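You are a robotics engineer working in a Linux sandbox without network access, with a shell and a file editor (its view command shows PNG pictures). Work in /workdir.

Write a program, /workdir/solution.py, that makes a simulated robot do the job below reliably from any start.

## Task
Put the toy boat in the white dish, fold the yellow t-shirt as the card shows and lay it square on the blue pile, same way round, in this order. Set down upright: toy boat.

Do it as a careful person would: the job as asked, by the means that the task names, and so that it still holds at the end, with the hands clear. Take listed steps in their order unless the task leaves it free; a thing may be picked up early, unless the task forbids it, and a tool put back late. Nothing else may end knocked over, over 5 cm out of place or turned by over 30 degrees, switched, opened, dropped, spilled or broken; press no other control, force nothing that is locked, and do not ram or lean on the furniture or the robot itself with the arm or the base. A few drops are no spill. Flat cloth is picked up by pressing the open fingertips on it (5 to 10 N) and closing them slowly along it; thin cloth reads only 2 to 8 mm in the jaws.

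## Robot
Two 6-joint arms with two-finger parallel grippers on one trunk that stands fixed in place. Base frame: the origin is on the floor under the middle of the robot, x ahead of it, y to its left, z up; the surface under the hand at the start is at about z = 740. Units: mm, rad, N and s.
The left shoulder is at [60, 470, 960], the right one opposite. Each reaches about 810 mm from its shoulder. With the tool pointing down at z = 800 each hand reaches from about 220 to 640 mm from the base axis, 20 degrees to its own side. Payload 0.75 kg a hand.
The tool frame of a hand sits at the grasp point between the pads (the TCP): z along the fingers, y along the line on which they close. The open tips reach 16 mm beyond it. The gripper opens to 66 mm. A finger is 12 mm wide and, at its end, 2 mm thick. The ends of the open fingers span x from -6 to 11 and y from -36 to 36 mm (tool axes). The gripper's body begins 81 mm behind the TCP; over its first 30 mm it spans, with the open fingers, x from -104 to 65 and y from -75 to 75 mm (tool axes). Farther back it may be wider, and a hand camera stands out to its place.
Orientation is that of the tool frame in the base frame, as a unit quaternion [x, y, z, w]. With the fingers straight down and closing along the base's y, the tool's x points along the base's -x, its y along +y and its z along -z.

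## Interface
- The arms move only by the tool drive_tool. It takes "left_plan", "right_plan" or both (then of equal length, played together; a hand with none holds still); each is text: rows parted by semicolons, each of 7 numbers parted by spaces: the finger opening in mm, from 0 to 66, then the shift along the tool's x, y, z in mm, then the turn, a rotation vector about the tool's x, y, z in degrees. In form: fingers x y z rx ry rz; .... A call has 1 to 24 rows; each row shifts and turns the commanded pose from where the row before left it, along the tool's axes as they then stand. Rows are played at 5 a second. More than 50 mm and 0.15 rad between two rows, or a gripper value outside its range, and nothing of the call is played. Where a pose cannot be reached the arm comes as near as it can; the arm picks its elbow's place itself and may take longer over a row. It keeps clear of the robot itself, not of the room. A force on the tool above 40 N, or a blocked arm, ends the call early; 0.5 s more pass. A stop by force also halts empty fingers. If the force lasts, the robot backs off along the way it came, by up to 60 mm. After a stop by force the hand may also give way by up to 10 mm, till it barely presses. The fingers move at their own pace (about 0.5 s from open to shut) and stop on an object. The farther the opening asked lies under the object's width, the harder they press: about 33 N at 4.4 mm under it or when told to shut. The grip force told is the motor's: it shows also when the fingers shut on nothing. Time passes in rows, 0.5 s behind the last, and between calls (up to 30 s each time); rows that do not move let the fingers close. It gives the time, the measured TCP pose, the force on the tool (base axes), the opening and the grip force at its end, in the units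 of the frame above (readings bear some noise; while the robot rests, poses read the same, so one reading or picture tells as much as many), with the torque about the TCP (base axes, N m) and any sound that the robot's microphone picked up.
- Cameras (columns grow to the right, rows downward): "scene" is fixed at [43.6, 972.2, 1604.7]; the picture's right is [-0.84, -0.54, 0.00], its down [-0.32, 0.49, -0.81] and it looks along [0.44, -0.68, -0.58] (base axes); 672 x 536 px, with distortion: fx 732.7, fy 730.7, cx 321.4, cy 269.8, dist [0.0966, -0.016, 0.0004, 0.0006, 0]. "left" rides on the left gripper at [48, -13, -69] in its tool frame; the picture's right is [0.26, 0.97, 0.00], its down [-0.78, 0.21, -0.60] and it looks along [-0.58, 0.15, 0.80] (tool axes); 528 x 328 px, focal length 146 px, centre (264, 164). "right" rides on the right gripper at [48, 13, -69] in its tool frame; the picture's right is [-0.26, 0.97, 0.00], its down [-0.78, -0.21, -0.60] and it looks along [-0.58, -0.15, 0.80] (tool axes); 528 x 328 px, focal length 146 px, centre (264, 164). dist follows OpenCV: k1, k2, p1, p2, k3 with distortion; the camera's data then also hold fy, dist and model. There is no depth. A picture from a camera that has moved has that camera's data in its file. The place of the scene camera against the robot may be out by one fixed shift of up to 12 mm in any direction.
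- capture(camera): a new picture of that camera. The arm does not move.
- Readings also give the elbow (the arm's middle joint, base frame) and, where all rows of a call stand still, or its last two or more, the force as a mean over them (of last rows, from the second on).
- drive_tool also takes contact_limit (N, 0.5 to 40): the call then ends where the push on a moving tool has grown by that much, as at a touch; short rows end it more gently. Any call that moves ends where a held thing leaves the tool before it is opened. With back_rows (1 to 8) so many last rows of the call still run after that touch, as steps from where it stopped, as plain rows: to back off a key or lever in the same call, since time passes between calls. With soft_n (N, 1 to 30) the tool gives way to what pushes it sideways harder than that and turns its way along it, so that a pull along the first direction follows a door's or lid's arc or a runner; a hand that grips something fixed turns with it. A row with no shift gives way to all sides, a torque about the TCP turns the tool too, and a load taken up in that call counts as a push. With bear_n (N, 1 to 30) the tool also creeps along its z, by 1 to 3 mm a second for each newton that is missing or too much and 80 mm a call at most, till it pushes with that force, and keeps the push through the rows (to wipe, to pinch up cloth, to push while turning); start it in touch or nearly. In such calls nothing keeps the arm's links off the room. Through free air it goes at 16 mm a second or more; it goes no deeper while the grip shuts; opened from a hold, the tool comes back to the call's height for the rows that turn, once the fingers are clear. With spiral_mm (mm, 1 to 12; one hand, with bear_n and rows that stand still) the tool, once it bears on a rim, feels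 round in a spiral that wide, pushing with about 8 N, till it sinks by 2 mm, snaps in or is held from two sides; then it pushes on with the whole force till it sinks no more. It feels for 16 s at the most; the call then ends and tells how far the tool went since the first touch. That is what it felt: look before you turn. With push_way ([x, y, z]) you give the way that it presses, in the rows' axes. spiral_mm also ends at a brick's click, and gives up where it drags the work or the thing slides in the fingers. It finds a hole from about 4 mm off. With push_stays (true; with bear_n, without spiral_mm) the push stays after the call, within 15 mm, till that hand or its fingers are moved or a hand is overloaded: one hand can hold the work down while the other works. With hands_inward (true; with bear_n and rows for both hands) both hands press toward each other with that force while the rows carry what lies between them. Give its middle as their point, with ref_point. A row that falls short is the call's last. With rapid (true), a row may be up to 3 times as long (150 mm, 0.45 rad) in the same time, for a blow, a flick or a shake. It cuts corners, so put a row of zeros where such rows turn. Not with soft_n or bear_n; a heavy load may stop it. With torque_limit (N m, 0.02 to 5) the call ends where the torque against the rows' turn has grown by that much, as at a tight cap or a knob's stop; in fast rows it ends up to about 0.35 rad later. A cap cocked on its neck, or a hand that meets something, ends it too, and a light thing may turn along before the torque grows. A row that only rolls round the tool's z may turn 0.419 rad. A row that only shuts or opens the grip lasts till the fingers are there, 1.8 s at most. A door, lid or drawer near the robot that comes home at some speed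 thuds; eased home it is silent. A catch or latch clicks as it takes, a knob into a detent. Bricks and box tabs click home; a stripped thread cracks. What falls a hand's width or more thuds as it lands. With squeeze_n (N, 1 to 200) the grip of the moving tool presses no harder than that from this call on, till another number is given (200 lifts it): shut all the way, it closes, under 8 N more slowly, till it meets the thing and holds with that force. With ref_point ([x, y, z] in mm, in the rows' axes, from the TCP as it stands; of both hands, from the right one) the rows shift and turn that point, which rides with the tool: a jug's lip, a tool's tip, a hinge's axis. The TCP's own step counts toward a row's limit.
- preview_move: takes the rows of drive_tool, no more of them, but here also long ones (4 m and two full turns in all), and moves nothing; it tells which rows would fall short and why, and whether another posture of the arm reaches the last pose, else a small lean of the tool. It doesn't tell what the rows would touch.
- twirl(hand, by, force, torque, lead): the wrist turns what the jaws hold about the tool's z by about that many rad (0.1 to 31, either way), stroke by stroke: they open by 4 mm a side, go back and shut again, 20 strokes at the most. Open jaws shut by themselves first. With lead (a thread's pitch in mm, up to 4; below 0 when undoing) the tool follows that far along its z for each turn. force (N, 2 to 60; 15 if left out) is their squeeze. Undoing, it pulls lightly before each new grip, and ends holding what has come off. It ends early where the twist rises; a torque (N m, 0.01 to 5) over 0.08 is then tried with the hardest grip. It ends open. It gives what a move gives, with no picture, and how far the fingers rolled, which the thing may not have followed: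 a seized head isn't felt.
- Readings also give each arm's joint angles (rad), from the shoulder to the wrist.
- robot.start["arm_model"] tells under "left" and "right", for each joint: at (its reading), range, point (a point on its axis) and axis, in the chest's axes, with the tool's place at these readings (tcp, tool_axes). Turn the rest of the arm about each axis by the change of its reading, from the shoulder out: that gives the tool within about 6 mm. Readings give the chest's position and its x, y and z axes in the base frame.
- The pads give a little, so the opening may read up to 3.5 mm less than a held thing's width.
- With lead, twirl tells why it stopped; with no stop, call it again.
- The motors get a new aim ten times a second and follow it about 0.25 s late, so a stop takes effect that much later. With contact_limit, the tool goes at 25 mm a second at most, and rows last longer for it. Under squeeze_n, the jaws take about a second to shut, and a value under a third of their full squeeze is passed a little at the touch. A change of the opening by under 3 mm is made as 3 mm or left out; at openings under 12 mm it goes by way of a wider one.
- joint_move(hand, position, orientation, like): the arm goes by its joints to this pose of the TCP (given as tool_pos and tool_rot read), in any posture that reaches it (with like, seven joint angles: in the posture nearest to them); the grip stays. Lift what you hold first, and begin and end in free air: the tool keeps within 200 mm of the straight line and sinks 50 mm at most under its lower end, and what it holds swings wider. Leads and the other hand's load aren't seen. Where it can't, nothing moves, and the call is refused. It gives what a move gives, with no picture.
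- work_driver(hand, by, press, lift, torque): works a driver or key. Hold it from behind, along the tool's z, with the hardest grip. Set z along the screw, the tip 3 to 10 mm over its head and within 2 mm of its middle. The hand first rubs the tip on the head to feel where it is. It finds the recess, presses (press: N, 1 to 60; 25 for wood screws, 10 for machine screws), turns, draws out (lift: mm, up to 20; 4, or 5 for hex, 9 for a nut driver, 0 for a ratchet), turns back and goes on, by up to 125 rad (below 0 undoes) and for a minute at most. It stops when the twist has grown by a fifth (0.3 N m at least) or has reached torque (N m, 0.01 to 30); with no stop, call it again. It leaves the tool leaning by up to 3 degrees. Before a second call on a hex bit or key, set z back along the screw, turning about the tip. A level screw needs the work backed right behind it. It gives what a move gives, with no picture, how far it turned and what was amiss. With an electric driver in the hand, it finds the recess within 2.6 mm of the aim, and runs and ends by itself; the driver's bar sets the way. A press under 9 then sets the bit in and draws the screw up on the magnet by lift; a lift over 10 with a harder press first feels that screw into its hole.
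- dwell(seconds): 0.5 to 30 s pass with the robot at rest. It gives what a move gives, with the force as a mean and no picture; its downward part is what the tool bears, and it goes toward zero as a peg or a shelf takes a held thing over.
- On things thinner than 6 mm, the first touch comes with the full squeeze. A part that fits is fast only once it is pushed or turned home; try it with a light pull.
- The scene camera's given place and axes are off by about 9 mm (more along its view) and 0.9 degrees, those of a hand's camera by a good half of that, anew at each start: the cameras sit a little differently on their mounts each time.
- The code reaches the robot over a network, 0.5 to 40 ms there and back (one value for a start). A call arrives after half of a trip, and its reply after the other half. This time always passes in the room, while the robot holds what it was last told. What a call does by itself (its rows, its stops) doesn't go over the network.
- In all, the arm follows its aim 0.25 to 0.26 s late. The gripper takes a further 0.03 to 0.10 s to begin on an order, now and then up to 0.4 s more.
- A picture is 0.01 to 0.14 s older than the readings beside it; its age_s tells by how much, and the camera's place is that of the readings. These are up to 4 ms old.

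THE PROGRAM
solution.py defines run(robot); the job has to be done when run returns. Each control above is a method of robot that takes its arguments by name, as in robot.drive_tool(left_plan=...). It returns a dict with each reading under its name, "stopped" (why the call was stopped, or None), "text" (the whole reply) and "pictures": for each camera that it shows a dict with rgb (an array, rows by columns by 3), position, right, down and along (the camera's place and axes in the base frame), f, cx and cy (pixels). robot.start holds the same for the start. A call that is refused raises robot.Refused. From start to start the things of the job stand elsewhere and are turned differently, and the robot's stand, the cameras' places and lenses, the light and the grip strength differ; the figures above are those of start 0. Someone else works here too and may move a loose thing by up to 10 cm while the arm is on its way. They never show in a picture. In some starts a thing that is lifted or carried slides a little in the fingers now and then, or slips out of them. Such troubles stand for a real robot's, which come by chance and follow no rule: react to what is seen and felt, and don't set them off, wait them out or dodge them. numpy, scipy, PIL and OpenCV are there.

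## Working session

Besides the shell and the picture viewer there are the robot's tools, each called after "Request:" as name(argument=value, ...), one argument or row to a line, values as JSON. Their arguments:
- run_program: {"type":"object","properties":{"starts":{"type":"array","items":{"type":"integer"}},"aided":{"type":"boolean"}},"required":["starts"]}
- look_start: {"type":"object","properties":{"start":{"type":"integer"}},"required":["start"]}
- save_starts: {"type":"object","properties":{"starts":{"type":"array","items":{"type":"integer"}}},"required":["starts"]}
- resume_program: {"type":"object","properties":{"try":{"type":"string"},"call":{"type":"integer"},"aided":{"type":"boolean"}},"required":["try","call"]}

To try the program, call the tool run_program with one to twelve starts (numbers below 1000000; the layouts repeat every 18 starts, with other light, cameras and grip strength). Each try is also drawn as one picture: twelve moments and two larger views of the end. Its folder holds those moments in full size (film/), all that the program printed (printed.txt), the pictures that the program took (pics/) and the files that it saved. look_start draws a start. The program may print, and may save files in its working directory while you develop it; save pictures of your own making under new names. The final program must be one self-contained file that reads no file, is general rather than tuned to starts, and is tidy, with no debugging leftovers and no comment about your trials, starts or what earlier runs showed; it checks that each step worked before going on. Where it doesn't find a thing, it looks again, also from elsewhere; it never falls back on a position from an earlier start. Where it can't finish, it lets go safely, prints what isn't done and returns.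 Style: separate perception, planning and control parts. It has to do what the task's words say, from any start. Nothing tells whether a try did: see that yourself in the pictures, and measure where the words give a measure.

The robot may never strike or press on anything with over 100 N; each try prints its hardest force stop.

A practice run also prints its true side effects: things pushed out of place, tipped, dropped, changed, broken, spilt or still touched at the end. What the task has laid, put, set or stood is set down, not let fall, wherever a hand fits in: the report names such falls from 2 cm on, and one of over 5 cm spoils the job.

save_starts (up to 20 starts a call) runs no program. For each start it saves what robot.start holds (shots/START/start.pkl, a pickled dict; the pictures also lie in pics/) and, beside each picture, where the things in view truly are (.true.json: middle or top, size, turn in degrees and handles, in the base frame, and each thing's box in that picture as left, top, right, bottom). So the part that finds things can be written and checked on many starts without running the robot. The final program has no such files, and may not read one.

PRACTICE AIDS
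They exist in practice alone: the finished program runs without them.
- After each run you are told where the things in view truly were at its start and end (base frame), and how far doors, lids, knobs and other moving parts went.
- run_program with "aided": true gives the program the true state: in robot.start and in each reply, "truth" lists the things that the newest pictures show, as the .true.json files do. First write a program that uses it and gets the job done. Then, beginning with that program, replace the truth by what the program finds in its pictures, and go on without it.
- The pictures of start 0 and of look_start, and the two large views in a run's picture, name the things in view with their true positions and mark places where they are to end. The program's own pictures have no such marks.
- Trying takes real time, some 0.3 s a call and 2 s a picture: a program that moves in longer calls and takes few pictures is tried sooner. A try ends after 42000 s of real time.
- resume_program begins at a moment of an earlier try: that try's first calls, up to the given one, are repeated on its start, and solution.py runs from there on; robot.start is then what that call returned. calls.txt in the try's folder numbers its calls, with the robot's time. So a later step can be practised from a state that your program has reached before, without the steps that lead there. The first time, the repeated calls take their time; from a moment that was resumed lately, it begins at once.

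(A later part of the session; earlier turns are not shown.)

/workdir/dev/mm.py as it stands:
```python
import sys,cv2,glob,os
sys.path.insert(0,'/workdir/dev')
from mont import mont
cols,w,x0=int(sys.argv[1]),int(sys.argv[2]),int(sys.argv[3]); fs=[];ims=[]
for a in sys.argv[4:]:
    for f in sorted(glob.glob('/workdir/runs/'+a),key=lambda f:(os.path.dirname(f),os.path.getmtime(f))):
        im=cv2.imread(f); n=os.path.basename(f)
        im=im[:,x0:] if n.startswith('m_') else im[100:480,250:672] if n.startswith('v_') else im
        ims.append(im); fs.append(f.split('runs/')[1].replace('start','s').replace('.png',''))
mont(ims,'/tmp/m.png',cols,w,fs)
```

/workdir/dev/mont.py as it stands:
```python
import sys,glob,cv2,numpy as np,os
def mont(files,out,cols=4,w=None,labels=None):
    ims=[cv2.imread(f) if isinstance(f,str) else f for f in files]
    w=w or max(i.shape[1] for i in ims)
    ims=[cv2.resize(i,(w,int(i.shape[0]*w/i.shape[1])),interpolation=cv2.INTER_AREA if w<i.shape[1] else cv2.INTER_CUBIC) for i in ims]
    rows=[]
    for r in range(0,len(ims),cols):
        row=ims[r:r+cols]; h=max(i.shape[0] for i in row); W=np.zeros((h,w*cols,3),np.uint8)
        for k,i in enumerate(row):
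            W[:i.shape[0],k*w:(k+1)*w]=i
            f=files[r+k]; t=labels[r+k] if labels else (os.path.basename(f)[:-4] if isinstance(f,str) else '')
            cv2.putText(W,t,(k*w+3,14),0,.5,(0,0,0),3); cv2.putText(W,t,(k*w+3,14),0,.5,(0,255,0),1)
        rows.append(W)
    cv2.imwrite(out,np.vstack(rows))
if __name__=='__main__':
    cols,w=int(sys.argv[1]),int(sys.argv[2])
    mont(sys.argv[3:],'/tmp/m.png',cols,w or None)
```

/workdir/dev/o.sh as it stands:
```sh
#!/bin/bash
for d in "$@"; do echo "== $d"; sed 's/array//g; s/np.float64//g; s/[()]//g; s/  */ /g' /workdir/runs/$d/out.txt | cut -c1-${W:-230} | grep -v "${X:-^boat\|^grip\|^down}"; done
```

View /tmp/m.png

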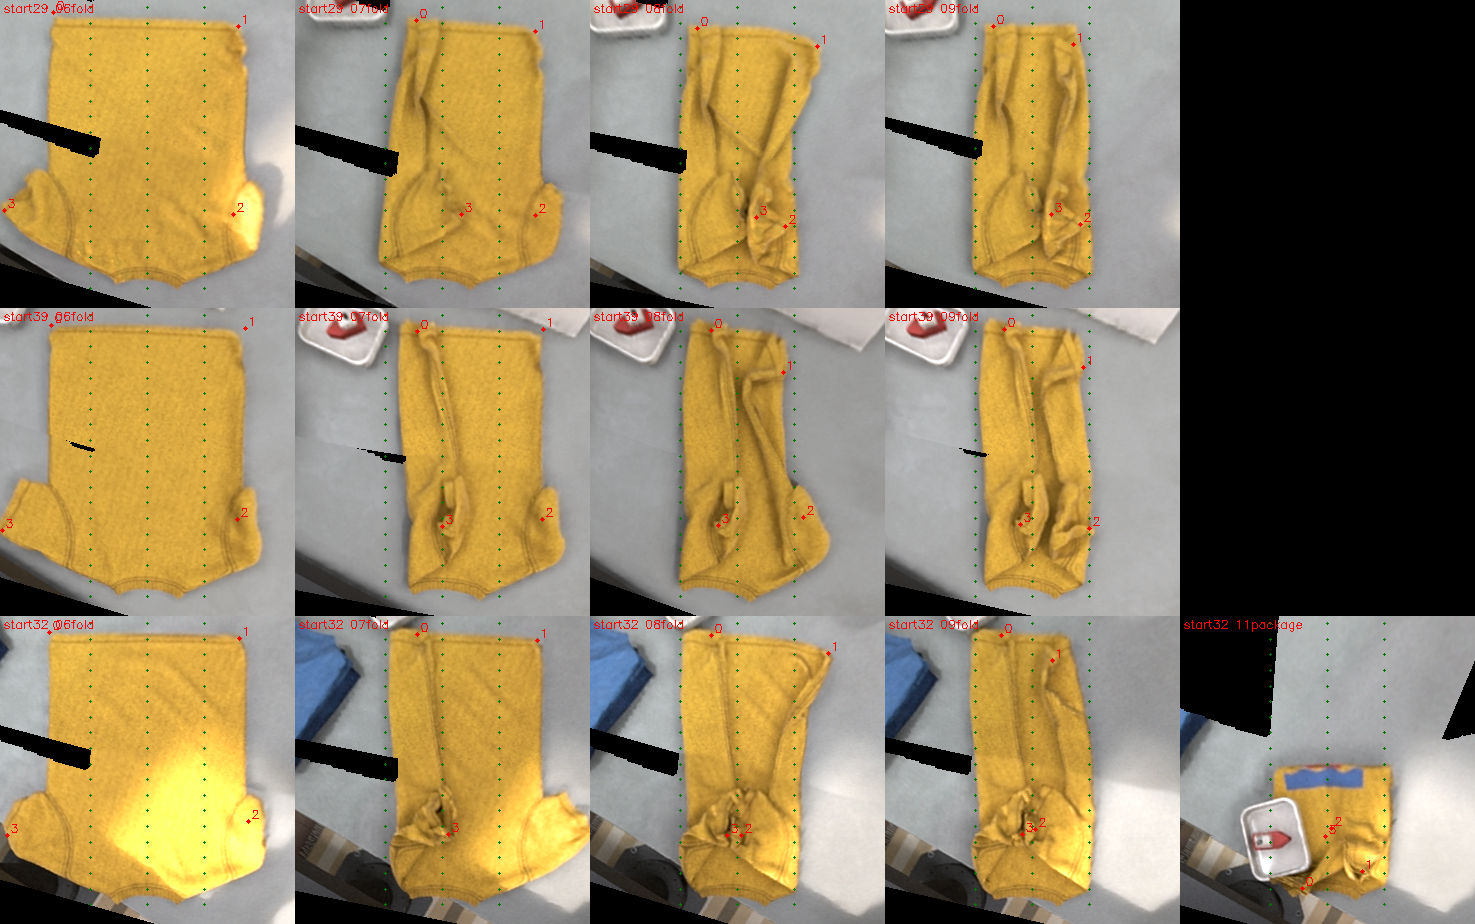

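```bash
cd /workdir; W=200 dev/o.sh 030_start32 | tail -26;  python3 dev/mm.py 3 520 100 '030_start32/m_09*.png' '030_start29/m_09*.png' '030_start39/m_09*.png' '030_start32/v_10*.png'; grep -n "" runs/030_start29/texts.log | sed -n '150,175p' | cut -c1-250
```

```text
turn in {'right': [ 118.5, -228.7]} {'right': [116.5, -4.4]}
frame [ 219.7 -254.1] 31.0 0.87 40:80/95 80:91/98 120:80/99 160:77/100 200:80/99 240:83/105 280:86/109 320:89/118 360:88/138 400:86/146
[163 t=196.3 r=1933] 08fold [[567.0, 4.0, 758.0], [640.0, -172.0, 748.0], [318.0, -202.0, 767.0], [306.0, -183.0, 762.0]] [233.0, -241.0, 742.0] 779.0
 shut 1.6 'right', 2.6, 32.4, [ 607.1, -175.8, 740. ], [4.9, 3.1, 1.9], 31, 10 
turn in {'right': [ 375. , -132.6]} {'right': [373. , -34.1]}
frame [ 222.2 -255.1] 28.8 0.89 40:86/92 80:95/94 120:84/96 160:84/97 200:87/94 240:90/92 280:95/88 320:98/80 360:98/72 400:96/62
[177 t=214.1 r=2090] 09fold [[576.0, -4.0, 760.0], [581.0, -95.0, 761.0], [329.0, -201.0, 768.0], [313.0, -186.0, 764.0]] [233.0, -240.0, 742.0] 778.0
hem {'left': [424.6, 81.1], 'right': [411.2, -46. ]}
 shut 1.6 'left', 10.0, 30.3, [552.1, 26. , 740. ], [4.8, 0.9, 8.1], -61, 24 'right', 3.0, 32.8, [ 601.7, -107.3, 740. ], [4.9, 5.1, 7.8], 74, 45 
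[186 t=229.9 r=2379] hemdown [[224.0, -202.0, 789.0], [305.0, -274.0, 782.0], [332.0, -203.0, 767.0], [314.0, -200.0, 757.0]] [245.0, -240.0, 742.0] [ 215.4 -155.5 778.4] [ 330.9 -260.8 785.7] [8.8, 3
package Boxcentre=[ 329.2, -207.6], yaw=0.5085003301814025, size=[206.1, 185.1] 0.3 [[198.7, 59.5], [201.8, -77.4]]
[195 t=239.2 r=2442] 11package [[225.0, -207.0, 768.0], [295.0, -278.0, 771.0], [333.0, -202.0, 768.0], [316.0, -199.0, 758.0]] [246.0, -240.0, 742.0] 791.0
pile Boxcentre=[384.2, 157.3], yaw=-0.017391980640642433, size=[216.6, 178.2] [391.0, 161.0, 771.0] -91.0
 shut 2.4 'left', 7.4, 10.7, [ 364.6, -101.8, 740. ], [-4.7, -7.3, 7.1], -61, 24 'right', 8.3, 13.9, [ 438.8, -230.2, 740. ], [-1.5, 1.5, 6.3], 119, 21 
fold held {'left': 7.2, 'right': 8.1}
hanging {'left': 7.2, 'right': 8.1} {'left': 195.7396832785311, 73.09104916344259, 'right': 198.78934673416194, -71.86296029633536}
[209 t=259.9 r=2802] over [[499.0, 219.0, 829.0], [509.0, 128.0, 873.0], [515.0, 157.0, 928.0], [524.0, 161.0, 902.0]] [523.0, 168.0, 831.0] [ 519.8 231.7 1011.4] [ 511.9 83.5 1014. ] [6.9, 7.5]
[214 t=263.0 r=2860] mid [[503.0, 210.0, 783.0], [465.0, 115.0, 786.0], [426.0, 155.0, 810.0], [452.0, 155.0, 791.0]] [511.0, 156.0, 759.0] [423. 236.5 885.9] [413.6 83.1 893.5] [6.9, 7.5]
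laid [ 0.3, -0.1, 0.3], 7.2 [ 0.6, -2.1, -6.2], 7.7
on pile Boxcentre=[384.1, 159.8], yaw=0.026951598511342358, size=[204.1, 188.7] Boxcentre=[384.2, 157.3], yaw=-0.017391980640642433, size=[216.6, 178.2] off [-0.1 2.5] 2.5 7.1
[229 t=276.5 r=2986] 14pile [[484.0, 216.0, 788.0], [452.0, 111.0, 793.0], [401.0, 158.0, 800.0], [424.0, 158.0, 806.0]] [489.0, 170.0, 784.0] 830.0
 size [-18.4 4.4] out 3.96179717702735 emblem 228 [-85.9 15.1] crease 0.06954468
Done.
[238 t=284.7 r=2998] st [[484.0, 216.0, 788.0], [452.0, 111.0, 793.0], [401.0, 158.0, 800.0], [424.0, 158.0, 806.0]] [489.0, 170.0, 784.0] 830.0
[238 t=284.7 r=2998] pile {'name': 'folded blue t-shirt', 'centre': [391.0, 161.0, 771.0], 'size': [189.0, 229.0, 21.0], 'yaw': -91.0, 'tilt': 0, 'foot_top_z': [761.0, 782.0]}
[239 t=286.4 r=3000] end {'name': 'toy boat', 'centre': [203.0, -316.0, 28.0], 'size': [60.0, 28.0, 35.0], 'yaw': -90.0, 'tilt': 0, 'foot_top_z': [11.0, 46.0]}
150:205 drive_tool rapid | 
151:206 drive_tool  | 
152:207 drive_tool  | 
153:208 drive_tool  | 
154:209 drive_tool bear_n | 
155:210 drive_tool  | 
156:211 drive_tool  | 
157:212 drive_tool  | 
158:213 joint_move hand position orientation | 
159:214 drive_tool rapid | 
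160:215 drive_tool  | 
161:216 drive_tool  | 
162:217 drive_tool  | 
163:218 drive_tool bear_n | 
164:219 drive_tool  | 
165:220 drive_tool  | 
166:221 drive_tool  | 
167:222 drive_tool  | 
168:223 joint_move hand position orientation | 
169:224 drive_tool  | 
170:225 joint_move hand position orientation | 
171:226 drive_tool rapid | 
172:227 drive_tool rapid | 
173:229 drive_tool rapid | 
174:231 drive_tool rapid | 
175:233 drive_tool rapid | 
```

View /tmp/m.png

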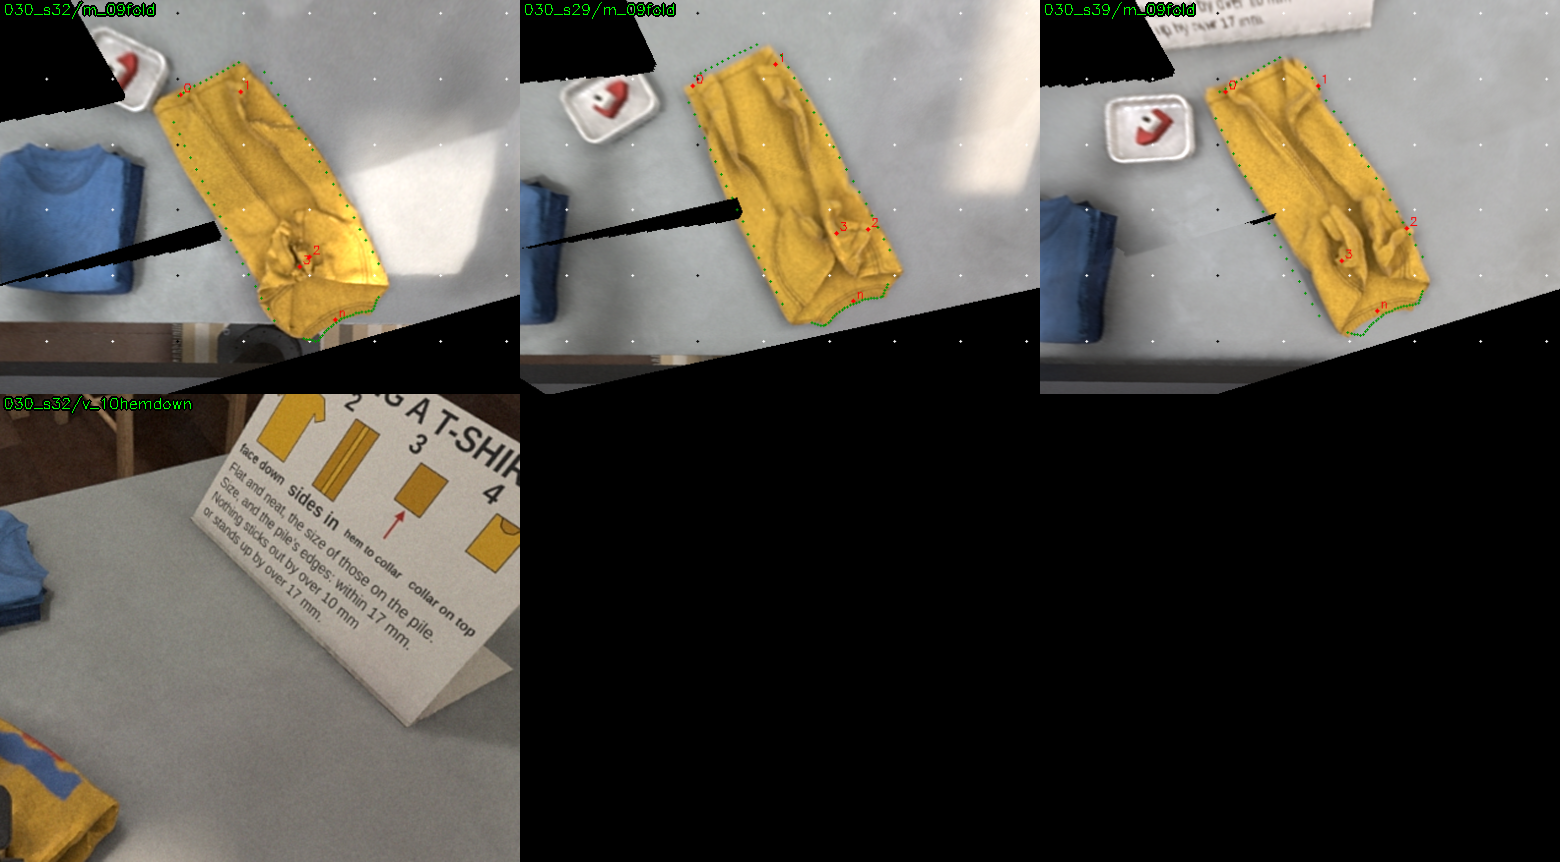

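```bash
cd /workdir; grep -l push_way -r dev runs/*/calls.log 2>/dev/null | head; X='^boat\|^grip\|^down\|^dish\|^rim\|stretch\|File\|\^\^\|best_frame' W=190 dev/o.sh 030_start30 030_start31 030_start40;  python3 dev/mm.py 7 280 150 '030_start30/m_[0-9]*.png' '030_start31/m_[0-9]*.png' '030_start40/m_[0-9]*.png'
```

```text
== 030_start30
[32 t=24.3 r=63] surveyed Boxcentre=[304.4, 238.7], yaw=0.05708078832280769, size=[211.3, 183.9] {'name': 'folded blue t-shirt', 'centre': [313.0, 236.0, 771.0], 'size': [189.0, 229.0, 21.0]
whole Framecentre=[ 275.4, -372.5], yaw=1.261932504528182 0.18 False
hem fit - None print 424.0
[76 t=82.7 r=185] 01tips [[260.0, -4.0, 742.0], [270.0, -96.0, 742.0], [294.0, -128.0, 741.0], [292.0, 55.0, 741.0]] [411.0, -76.0, 742.0] 813.0
 shut 1.5 'left', 2.4, 33.3, [260.3, 54.4, 740. ], [ 1.4, -0.3, 3.4], -128, 10 'right', 3.8, 10.2, [401.2, -86.2, 740. ], [-2.7, 2.9, 5.7], 42, 0 
whole Framecentre=[ 274.4, -284.4], yaw=0.760117912605946 0.25 False
hem fit - None print 0.0
[99 t=113.2 r=826] 03tips [[452.0, -7.0, 741.0], [580.0, -171.0, 742.0], [386.0, -290.0, 741.0], [301.0, -27.0, 745.0]] [337.0, -275.0, 771.0] 786.0
 shut 1.5 'left', 3.2, 11.9, [256.5, -31.7, 740. ], [-0.1, -2.4, 3.5], -130, 14 'right', 3.2, 10.6, [ 591.8, -171.4, 740. ], [-0.6, 4.3, 3.4], 78, 10 
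whole Framecentre=[ 258.9, -383.9], yaw=1.2986959841759438 0.25 False
hem fit - None print 0.0
[126 t=144.9 r=1395] 05tips [[429.0, -159.0, 753.0], [322.0, -392.0, 742.0], [482.0, -262.0, 741.0], [255.0, 84.0, 760.0]] [371.0, -41.0, 742.0] 777.0
 shut 1.6 'left', 3.8, 4.3, [254.2, 75.7, 740. ], [-0.4, -1.7, 4.5], -19, 14 'right', 2.4, 33.6, [ 463.2, -264.4, 740. ], [-0.1, 2.1, 1.9], 53, 0 
[139 t=162.7 r=1651] STOPPED stopped in row 1 left hand: the held thing left the tool; the commanded pose is now the measured one
TEXT 0]] / stopped in row 1 left hand: the held thing left the tool; the commanded pose is now the measured one
Looking at the shirt again: the cloth slipped or the move was cut short
whole Framecentre=[ 56.3, -213.5], yaw=0.07097357427422006 0.13 False
hem fit - None print 4.0
[153 t=180.5 r=1856] 06tips [[438.0, -312.0, 749.0], [423.0, -173.0, 760.0], [423.0, -64.0, 800.0], [390.0, -209.0, 746.0]] [474.0, -128.0, 753.0] 833.0
 shut 1.5 'left', 2.4, 33.1, [415.2, -41.4, 740. ], [ 1.4, -5.6, 4.7], -2, 17 'right', 2.2, 28.0, [ 434.9, -292.3, 740. ], [0.6, 1.3, 1.9], -10, 0 
whole Framecentre=[ 268.4, -365.1], yaw=1.3614502096145913 0.23 False
hem fit - None print 0.0
[183 t=214.9 r=2304] 08tips [[264.0, -323.0, 743.0], [356.0, -162.0, 741.0], [202.0, 9.0, 753.0], [459.0, -202.0, 747.0]] [408.0, 13.0, 742.0] 786.0
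[187 t=222.1 r=2350] STOPPED stopped in row 2 right hand: the force on the tool passed its limit at 40 N the readings are from after the stop; the commanded pose is now the measured one
TEXT 02, 0.0001, 1.0]] / stops so far: 1, the hardest at 40 N / stopped in row 2 right hand: the force on the tool passed its limit at 40 N the readings are from after the stop; the commande
 shut 1.6 'left', 6.2, 4.4, [361.6, 42.4, 740. ], [ 1.1, -7.9, 1.7], -32, 0 'right', 3.0, 32.9, [ 257.7, -336.6, 740. ], [7.6, 5.5, 5. ], 117, 17 
whole Framecentre=[ 282.5, -444.4], yaw=1.3941225714197896 0.24 False
hem fit S Framecentre=[ 56.2, -90.6], yaw=-0.6617085047471889 print 4.0
[209 t=247.8 r=2638] 10hem [[322.0, -430.0, 742.0], [439.0, -275.0, 742.0], [278.0, -5.0, 747.0], [422.0, -186.0, 755.0]] [239.0, -85.0, 747.0] 788.0
 shut 1.5 'right', 3.0, 33.1, [ 462.7, -252.3, 740. ], [-1.1, 1.2, 1.8], 97, 0 
Looking at the shirt again: the cloth is out of reach
whole Framecentre=[ 287.2, -444.1], yaw=1.4061390308937607 0.24 False
hem fit S Framecentre=[ 63.3, -98.6], yaw=-0.6734422416549912 print 0.0
[225 t=265.6 r=2758] 11hem [[331.0, -433.0, 742.0], [452.0, -276.0, 742.0], [278.0, -5.0, 747.0], [429.0, -187.0, 756.0]] [240.0, -86.0, 747.0] 788.0
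 shut 1.6 'right', 3.0, 32.6, [ 462.1, -253.9, 740. ], [0.9, 0.3, 1.9], 96, 0 
Looking at the shirt again: the cloth is out of reach
Not done: the t-shirt is not folded neatly on the pile the shirt would not lie flat.
Traceback most recent call last:
 fold_and_stackbench, boat_job
 frame = Spreaderbench, hands.run
 raise Trouble"the shirt would not lie flat"
core.Trouble: the shirt would not lie flat
[244 t=287.9 r=2872] st [[343.0, -435.0, 741.0], [464.0, -275.0, 742.0], [278.0, -5.0, 747.0], [439.0, -185.0, 756.0]] [242.0, -87.0, 747.0] 788.0
[244 t=287.9 r=2872] pile {'name': 'folded blue t-shirt', 'centre': [313.0, 236.0, 771.0], 'size': [189.0, 229.0, 21.0], 'yaw': -85.0, 'tilt': 0, 'foot_top_z': [761.0, 782.0]}
[245 t=289.7 r=2874] end {'name': 'toy boat', 'centre': [580.0, 171.0, 762.0], 'size': [60.0, 28.0, 35.0], 'yaw': 150.0, 'tilt': 0, 'foot_top_z': [745.0, 780.0]}
== 030_start31
[32 t=23.7 r=62] surveyed Boxcentre=[344.5, 277.7], yaw=-0.0644267936170344, size=[218.1, 182.2] {'name': 'folded blue t-shirt', 'centre': [347.0, 278.0, 771.0], 'size': [189.0, 229.0, 21.0]
whole Framecentre=[ 521.3, -290. ], yaw=1.8559528096766977 0.18 False
hem fit - None print 292.0
[77 t=80.3 r=271] 01tips [[294.0, 4.0, 742.0], [351.0, -68.0, 742.0], [389.0, -82.0, 741.0], [289.0, 71.0, 741.0]] [460.0, 26.0, 742.0] 813.0
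 shut 1.6 'left', 2.2, 29.5, [269.9, 54.6, 740. ], [0.4, 2.5, 5.6], -95, 0 'right', 4.7, 4.1, [397.8, -76.6, 740. ], [0.6, 3.3, 1.9], -12, 10 
[96 t=102.5 r=836] STOPPED stopped in row 2 right hand: the held thing left the tool; the commanded pose is now the measured one
TEXT 0]] / stopped in row 2 right hand: the held thing left the tool; the commanded pose is now the measured one
Looking at the shirt again: the cloth slipped or the move was cut short
whole Framecentre=[ 366.2, -261.2], yaw=1.359984215506135 0.29 False
hem fit - None print 2860.0
[111 t=121.3 r=1179] 03tips [[446.0, -105.0, 742.0], [345.0, -167.0, 741.0], [439.0, -177.0, 741.0], [368.0, -23.0, 757.0]] [397.0, -150.0, 746.0] 828.0
 shut 1.6 'left', 3.1, 11.5, [384.2, -30.9, 740. ], [ 1.5, -1.2, 4.9], -131, 10 'right', 7.8, 7.3, [ 451.5, -235.3, 740. ], [-2.6, 2.2, 7. ], 50, 0 
[125 t=139.9 r=1605] STOPPED stopped in row 1 right hand: the held thing left the tool; the commanded pose is now the measured one
TEXT 0]] / stopped in row 1 right hand: the held thing left the tool; the commanded pose is now the measured one
Looking at the shirt again: the cloth slipped or the move was cut short
whole Framecentre=[ 359.4, -232.5], yaw=1.0043738237134832 0.3 False
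hem fit - None print 28.0
[139 t=157.6 r=1805] 04tips [[379.0, -250.0, 758.0], [339.0, -74.0, 742.0], [452.0, -92.0, 744.0], [389.0, -78.0, 802.0]] [335.0, -111.0, 765.0] 813.0
 shut 1.5 'left', 6.8, 13.1, [399.4, -11.5, 740. ], [-0.1, -4.9, 7.7], -32, 0 'right', 2.8, 13.9, [ 330.1, -183.8, 740. ], [-0.1, 0.1, 8. ], -73, 10 
whole Framecentre=[ 357.1, -339.5], yaw=1.5926935265692377 0.22 False
hem fit - None print 0.0
[161 t=185.2 r=2220] 06tips [[412.0, -177.0, 750.0], [390.0, -304.0, 742.0], [549.0, -118.0, 744.0], [181.0, -135.0, 748.0]] [350.0, 10.0, 744.0] 799.0
 shut 2.0 'left', 3.4, 28.8, [225.2, -84.5, 740. ], [ 1. , -5.4, 9.8], -157, 38 'right', 2.5, 17.8, [ 540. , -127.5, 740. ], [1.6, 1.7, 2.6], 92, 3 
whole Framecentre=[ 281.2, -328.8], yaw=1.15934453902653 0.24 False
hem fit - None print 4.0
[185 t=217.2 r=2587] 08tips [[445.0, 10.0, 742.0], [532.0, -176.0, 746.0], [313.0, -306.0, 750.0], [195.0, 30.0, 741.0]] [336.0, -69.0, 746.0] 800.0
 shut 1.5 'left', 6.5, 8.3, [224.2, 43.8, 740. ], [ 2.5, -5.3, 9.8], -146, 41 'right', 5.3, 4.7, [ 537.2, -159.8, 740. ], [1.6, 3.8, 1.9], 67, 0 
whole Framecentre=[ 285. , -287.3], yaw=1.2368291834509835 0.27 False
hem fit - None print 0.0
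[210 t=248.7 r=2949] 10tips [[392.0, -101.0, 745.0], [339.0, -283.0, 744.0], [444.0, -109.0, 745.0], [224.0, 121.0, 741.0]] [262.0, -1.0, 742.0] 791.0
 shut 1.5 'left', 2.5, 29.3, [241.8, 126.7, 740. ], [0.8, 1. , 4.9], 24, 21 'right', 2.2, 29.5, [ 335.9, -285.6, 740. ], [-1.8, 0.7, 2.6], 39, 0 
whole Framecentre=[ 283.8, -354.7], yaw=1.3663827725379027 0.26 False
hem fit - None print 0.0
[235 t=277.8 r=3143] 12tips [[446.0, -124.0, 748.0], [341.0, -353.0, 745.0], [501.0, -209.0, 741.0], [251.0, 99.0, 756.0]] [352.0, -26.0, 741.0] 774.0
 shut 1.6 'left', 4.0, 7.7, [246.9, 103.7, 740. ], [-1.5, 0.1, 5.1], -26, 17 'right', 4.0, 28.9, [ 293.2, -327. , 740. ], [-3. , -2.1, 3.8], -56, 0 
Not done: the t-shirt is not folded neatly on the pile the shirt would not lie flat.
Traceback most recent call last:
 fold_and_stackbench, boat_job
 frame = Spreaderbench, hands.run
 raise Trouble"the shirt would not lie flat"
core.Trouble: the shirt would not lie flat
[263 t=311.5 r=3328] st [[452.0, -158.0, 757.0], [378.0, -431.0, 743.0], [512.0, -272.0, 741.0], [275.0, 2.0, 758.0]] [372.0, -54.0, 742.0] 775.0
[263 t=311.5 r=3328] pile {'name': 'folded blue t-shirt', 'centre': [347.0, 279.0, 771.0], 'size': [189.0, 229.0, 21.0], 'yaw': -97.0, 'tilt': 0, 'foot_top_z': [761.0, 782.0]}
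[264 t=313.3 r=3330] end {'name': 'toy boat', 'centre': [627.0, 190.0, 762.0], 'size': [60.0, 28.0, 35.0], 'yaw': -25.0, 'tilt': 0, 'foot_top_z': [745.0, 780.0]}
== 030_start40
[32 t=22.2 r=61] surveyed Boxcentre=[540.1, 132.9], yaw=-0.7524430762253438, size=[213.4, 184. ] {'name': 'folded blue t-shirt', 'centre': [547.0, 131.0, 771.0], 'size': [189.0, 229.0, 21.0]
whole Framecentre=[ 271. , -197.6], yaw=1.1044461786245725 0.27 False
hem fit - None print 448.0
[59 t=56.8 r=127] 01tips [[265.0, -41.0, 742.0], [211.0, -115.0, 742.0], [207.0, -156.0, 741.0], [329.0, -19.0, 741.0]] [329.0, -196.0, 742.0] 813.0
 shut 1.5 'left', 3.0, 30.7, [304. , -3.5, 740. ], [ 2.1, -1.8, 2. ], 14, 0 'right', 3.7, 6.4, [ 325.4, -199.4, 740. ], [-1.4, -0.3, 8.2], 24, 0 
whole Framecentre=[ 222.7, -445.7], yaw=0.9914153984795638 0.21 False
hem fit S Framecentre=[ 112.1, -400.5], yaw=0.5820620793691726 print 8.0
[82 t=85.7 r=777] 03hem [[384.0, -80.0, 742.0], [546.0, -271.0, 742.0], [391.0, -327.0, 741.0], [269.0, -104.0, 757.0]] [295.0, -348.0, 750.0] 797.0
 shut 1.6 'left', 2.2, 29.6, [407.5, -61.5, 740. ], [ 1.4, -5.1, 5.3], -27, 17 'right', 2.9, 33.2, [ 541.2, -261.2, 740. ], [-0.3, 0.5, 4.3], 78, 0 
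[90 t=99.6 r=1017] hem [[159.0, -236.0, 1163.0], [258.0, -487.0, 1189.0], [261.0, -467.0, 863.0], [132.0, -205.0, 856.0]] [219.0, -369.0, 814.0] [ 134.1 -237.4 1177.2] [ 265.2 -480.5 1191.9]
whole Framecentre=[ 223.3, -368.9], yaw=0.6077190534451525 0.6 True
hem fit S Framecentre=[ 188.1, -359. ], yaw=0.48651943691878197 print 0.0
[102 t=114.1 r=1215] 05hem [[503.0, -42.0, 743.0], [629.0, -274.0, 742.0], [383.0, -382.0, 741.0], [180.0, -115.0, 750.0]] [234.0, -344.0, 742.0] 775.0
 shut 1.5 'left', 1.9, 33.5, [495.7, -46.6, 740. ], [ 3.6, -7. , 6.3], -32, 31 'right', 6.8, 3.6, [ 622.8, -260.2, 740. ], [ 2.6, -0.2, 5. ], 133, 10 
[110 t=128.7 r=1451] hem [[136.0, -232.0, 1183.0], [265.0, -492.0, 1182.0], [294.0, -479.0, 861.0], [146.0, -213.0, 852.0]] [198.0, -368.0, 801.0] [ 121.3 -237.4 1186.9] [ 263. -483.1 1190.4
whole Framecentre=[ 224.5, -385.2], yaw=0.6787236808446667 0.54 True
hem fit S Framecentre=[ 200., -360.], yaw=0.5410520681182421 print 0.0
[122 t=143.2 r=1564] 07hem [[498.0, -37.0, 746.0], [606.0, -281.0, 742.0], [413.0, -416.0, 741.0], [187.0, -185.0, 743.0]] [233.0, -346.0, 742.0] 777.0
 shut 1.6 'left', 2.6, 32.8, [482.2, -43.7, 740. ], [ 1.4, -7.4, 5.6], -29, 28 'right', 5.0, 8.0, [ 613.6, -257.1, 740. ], [ 2. , -0.8, 6.1], 121, 10 
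[130 t=157.0 r=1743] hem [[138.0, -237.0, 1187.0], [254.0, -492.0, 1178.0], [277.0, -501.0, 894.0], [124.0, -234.0, 857.0]] [230.0, -389.0, 830.0] [ 130. -234.1 1181.4] [ 263.8 -481.6 1195.4
whole Framecentre=[ 288. , -417.8], yaw=0.8669020081460864 0.47 False
hem fit F Framecentre=[ 212.8, -374.3], yaw=0.5929095917613842 print 20.0
[142 t=171.3 r=1866] 09tips [[499.0, -29.0, 744.0], [617.0, -269.0, 745.0], [418.0, -393.0, 741.0], [201.0, -182.0, 745.0]] [265.0, -344.0, 743.0] 788.0
 shut 1.5 'left', 2.3, 33.1, [490.7, -32.8, 740. ], [ 0.6, -9.2, 5.3], -30, 24 'right', 2.4, 22.3, [ 389., -450., 740.], [-1.6, 0.4, 4.4], -4, 0 
whole Framecentre=[ 238.2, -385.1], yaw=0.4697762746564048 0.28 False
hem fit - None print 0.0
[167 t=201.4 r=2133] 11tips [[218.0, -37.0, 742.0], [430.0, -158.0, 742.0], [366.0, -480.0, 749.0], [398.0, -135.0, 741.0]] [348.0, -391.0, 741.0] 770.0
 shut 1.6 'left', 3.8, 32.9, [224.4, -41.3, 740. ], [-1.1, -3.4, 2.1], 16, 34 'right', 2.4, 33.2, [ 361.7, -468.9, 740. ], [-1.8, -0.5, 3.4], 64, 0 
whole Framecentre=[ 207.8, -386.7], yaw=1.2237912160840048 0.23 False
hem fit - None print 0.0
[191 t=230.5 r=2440] 13tips [[218.0, 72.0, 709.0], [381.0, -137.0, 756.0], [285.0, -393.0, 743.0], [391.0, -44.0, 741.0]] [358.0, -293.0, 742.0] 769.0
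 shut 1.6 'left', 1.8, 28.2, [221.9, 56.8, 740. ], [ 2.3, -4.1, 3.8], -163, 38 'right', 3.4, 21.6, [ 236.5, -388.5, 740. ], [-2.4, -1.9, 6.7], -25, 28 
Not done: the t-shirt is not folded neatly on the pile the shirt would not lie flat.
Traceback most recent call last:
 fold_and_stackbench, boat_job
 frame = Spreaderbench, hands.run
 raise Trouble"the shirt would not lie flat"
core.Trouble: the shirt would not lie flat
[218 t=265.8 r=2712] st [[212.0, 25.0, 742.0], [404.0, -135.0, 750.0], [311.0, -440.0, 759.0], [436.0, -100.0, 741.0]] [372.0, -349.0, 742.0] 777.0
[218 t=265.8 r=2712] pile {'name': 'folded blue t-shirt', 'centre': [547.0, 131.0, 771.0], 'size': [189.0, 229.0, 21.0], 'yaw': -133.0, 'tilt': 0, 'foot_top_z': [761.0, 782.0]}
[219 t=267.7 r=2714] end {'name': 'toy boat', 'centre': [650.0, -86.0, 762.0], 'size': [60.0, 28.0, 35.0], 'yaw': 33.0, 'tilt': 0, 'foot_top_z': [745.0, 780.0]}
```

View /tmp/m.png

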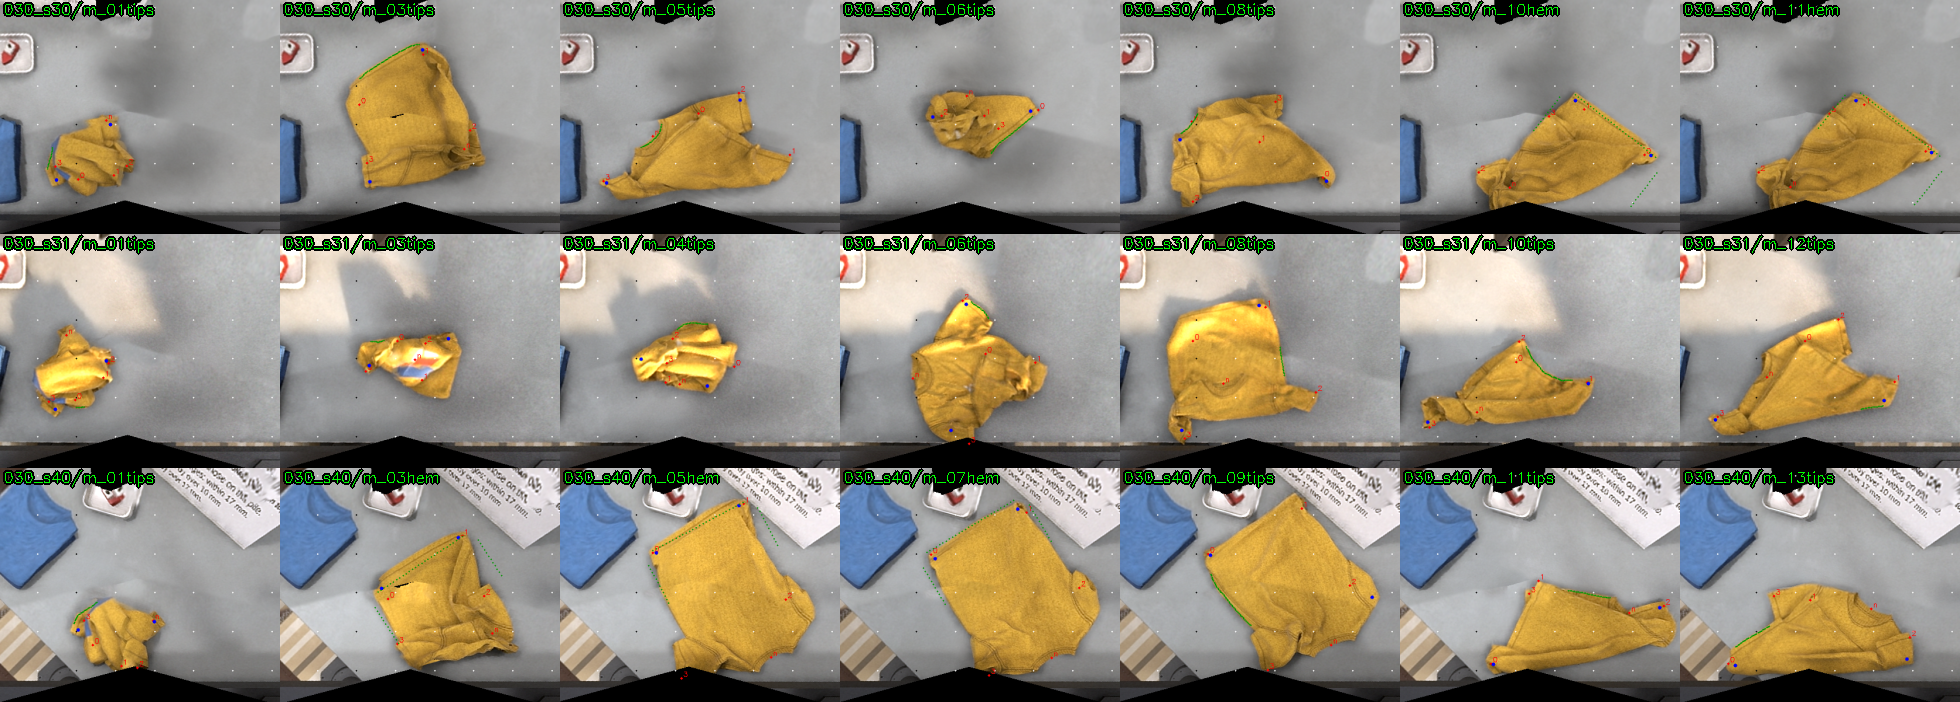

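```bash
cd /workdir; for d in runs/02[4-9]_* runs/030_*; do [ -f $d/out.txt ] && echo "$(basename $d) $(grep -o '\] [0-9][0-9]\(tips\|hem\|flat\) \|held thing left the tool; the commanded pose is now the measured one$' $d/out.txt | sed 's/\] [0-9]*//; s/held thing.*/!/' | tr -d '\n' | sed 's/!!/! /g')"; done; python3 dev/mm.py 3 640 180 '030_start40/m_0[3579]*.png' '030_start40/v_0[46]*.png'
```

```text
024_start2 flat 
025_start7 flat 
026_start7 flat 
027_start11 
027_start16 
027_start3 
027_start8 
028_start0 tips tips hem flat 
028_start1 tips hem tips tips tips hem ! tips 
028_start10 tips tips tips hem flat 
028_start11 tips hem flat 
028_start2 tips hem flat 
028_start3 tips tips ! tips tips tips ! tips hem 
028_start4 tips tips tips tips hem hem flat 
028_start5 tips hem flat 
028_start6 tips hem flat 
028_start7 tips tips tips tips tips tips tips 
028_start8 tips hem flat 
028_start9 tips hem flat 
029_start12 tips hem flat 
029_start13 tips hem flat 
029_start14 
029_start15 tips hem flat 
029_start16 tips ! tips hem flat 
029_start17 tips hem flat 
029_start18 tips hem flat 
029_start19 tips hem flat 
029_start20 tips hem flat 
029_start21 tips hem flat 
029_start22 tips hem tips tips tips hem tips 
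029_start23 tips hem flat 
030_start24 ! tips hem flat 
030_start25 ! tips hem flat 
030_start26 tips hem flat 
030_start27 tips hem flat 
030_start28 tips hem flat 
030_start29 tips hem flat 
030_start30 tips tips tips ! tips tips hem hem 
030_start31 tips ! tips ! tips tips tips tips tips 
030_start32 tips hem flat 
030_start35 tips hem flat 
030_start39 tips hem flat 
030_start40 tips hem hem hem tips tips tips 
```

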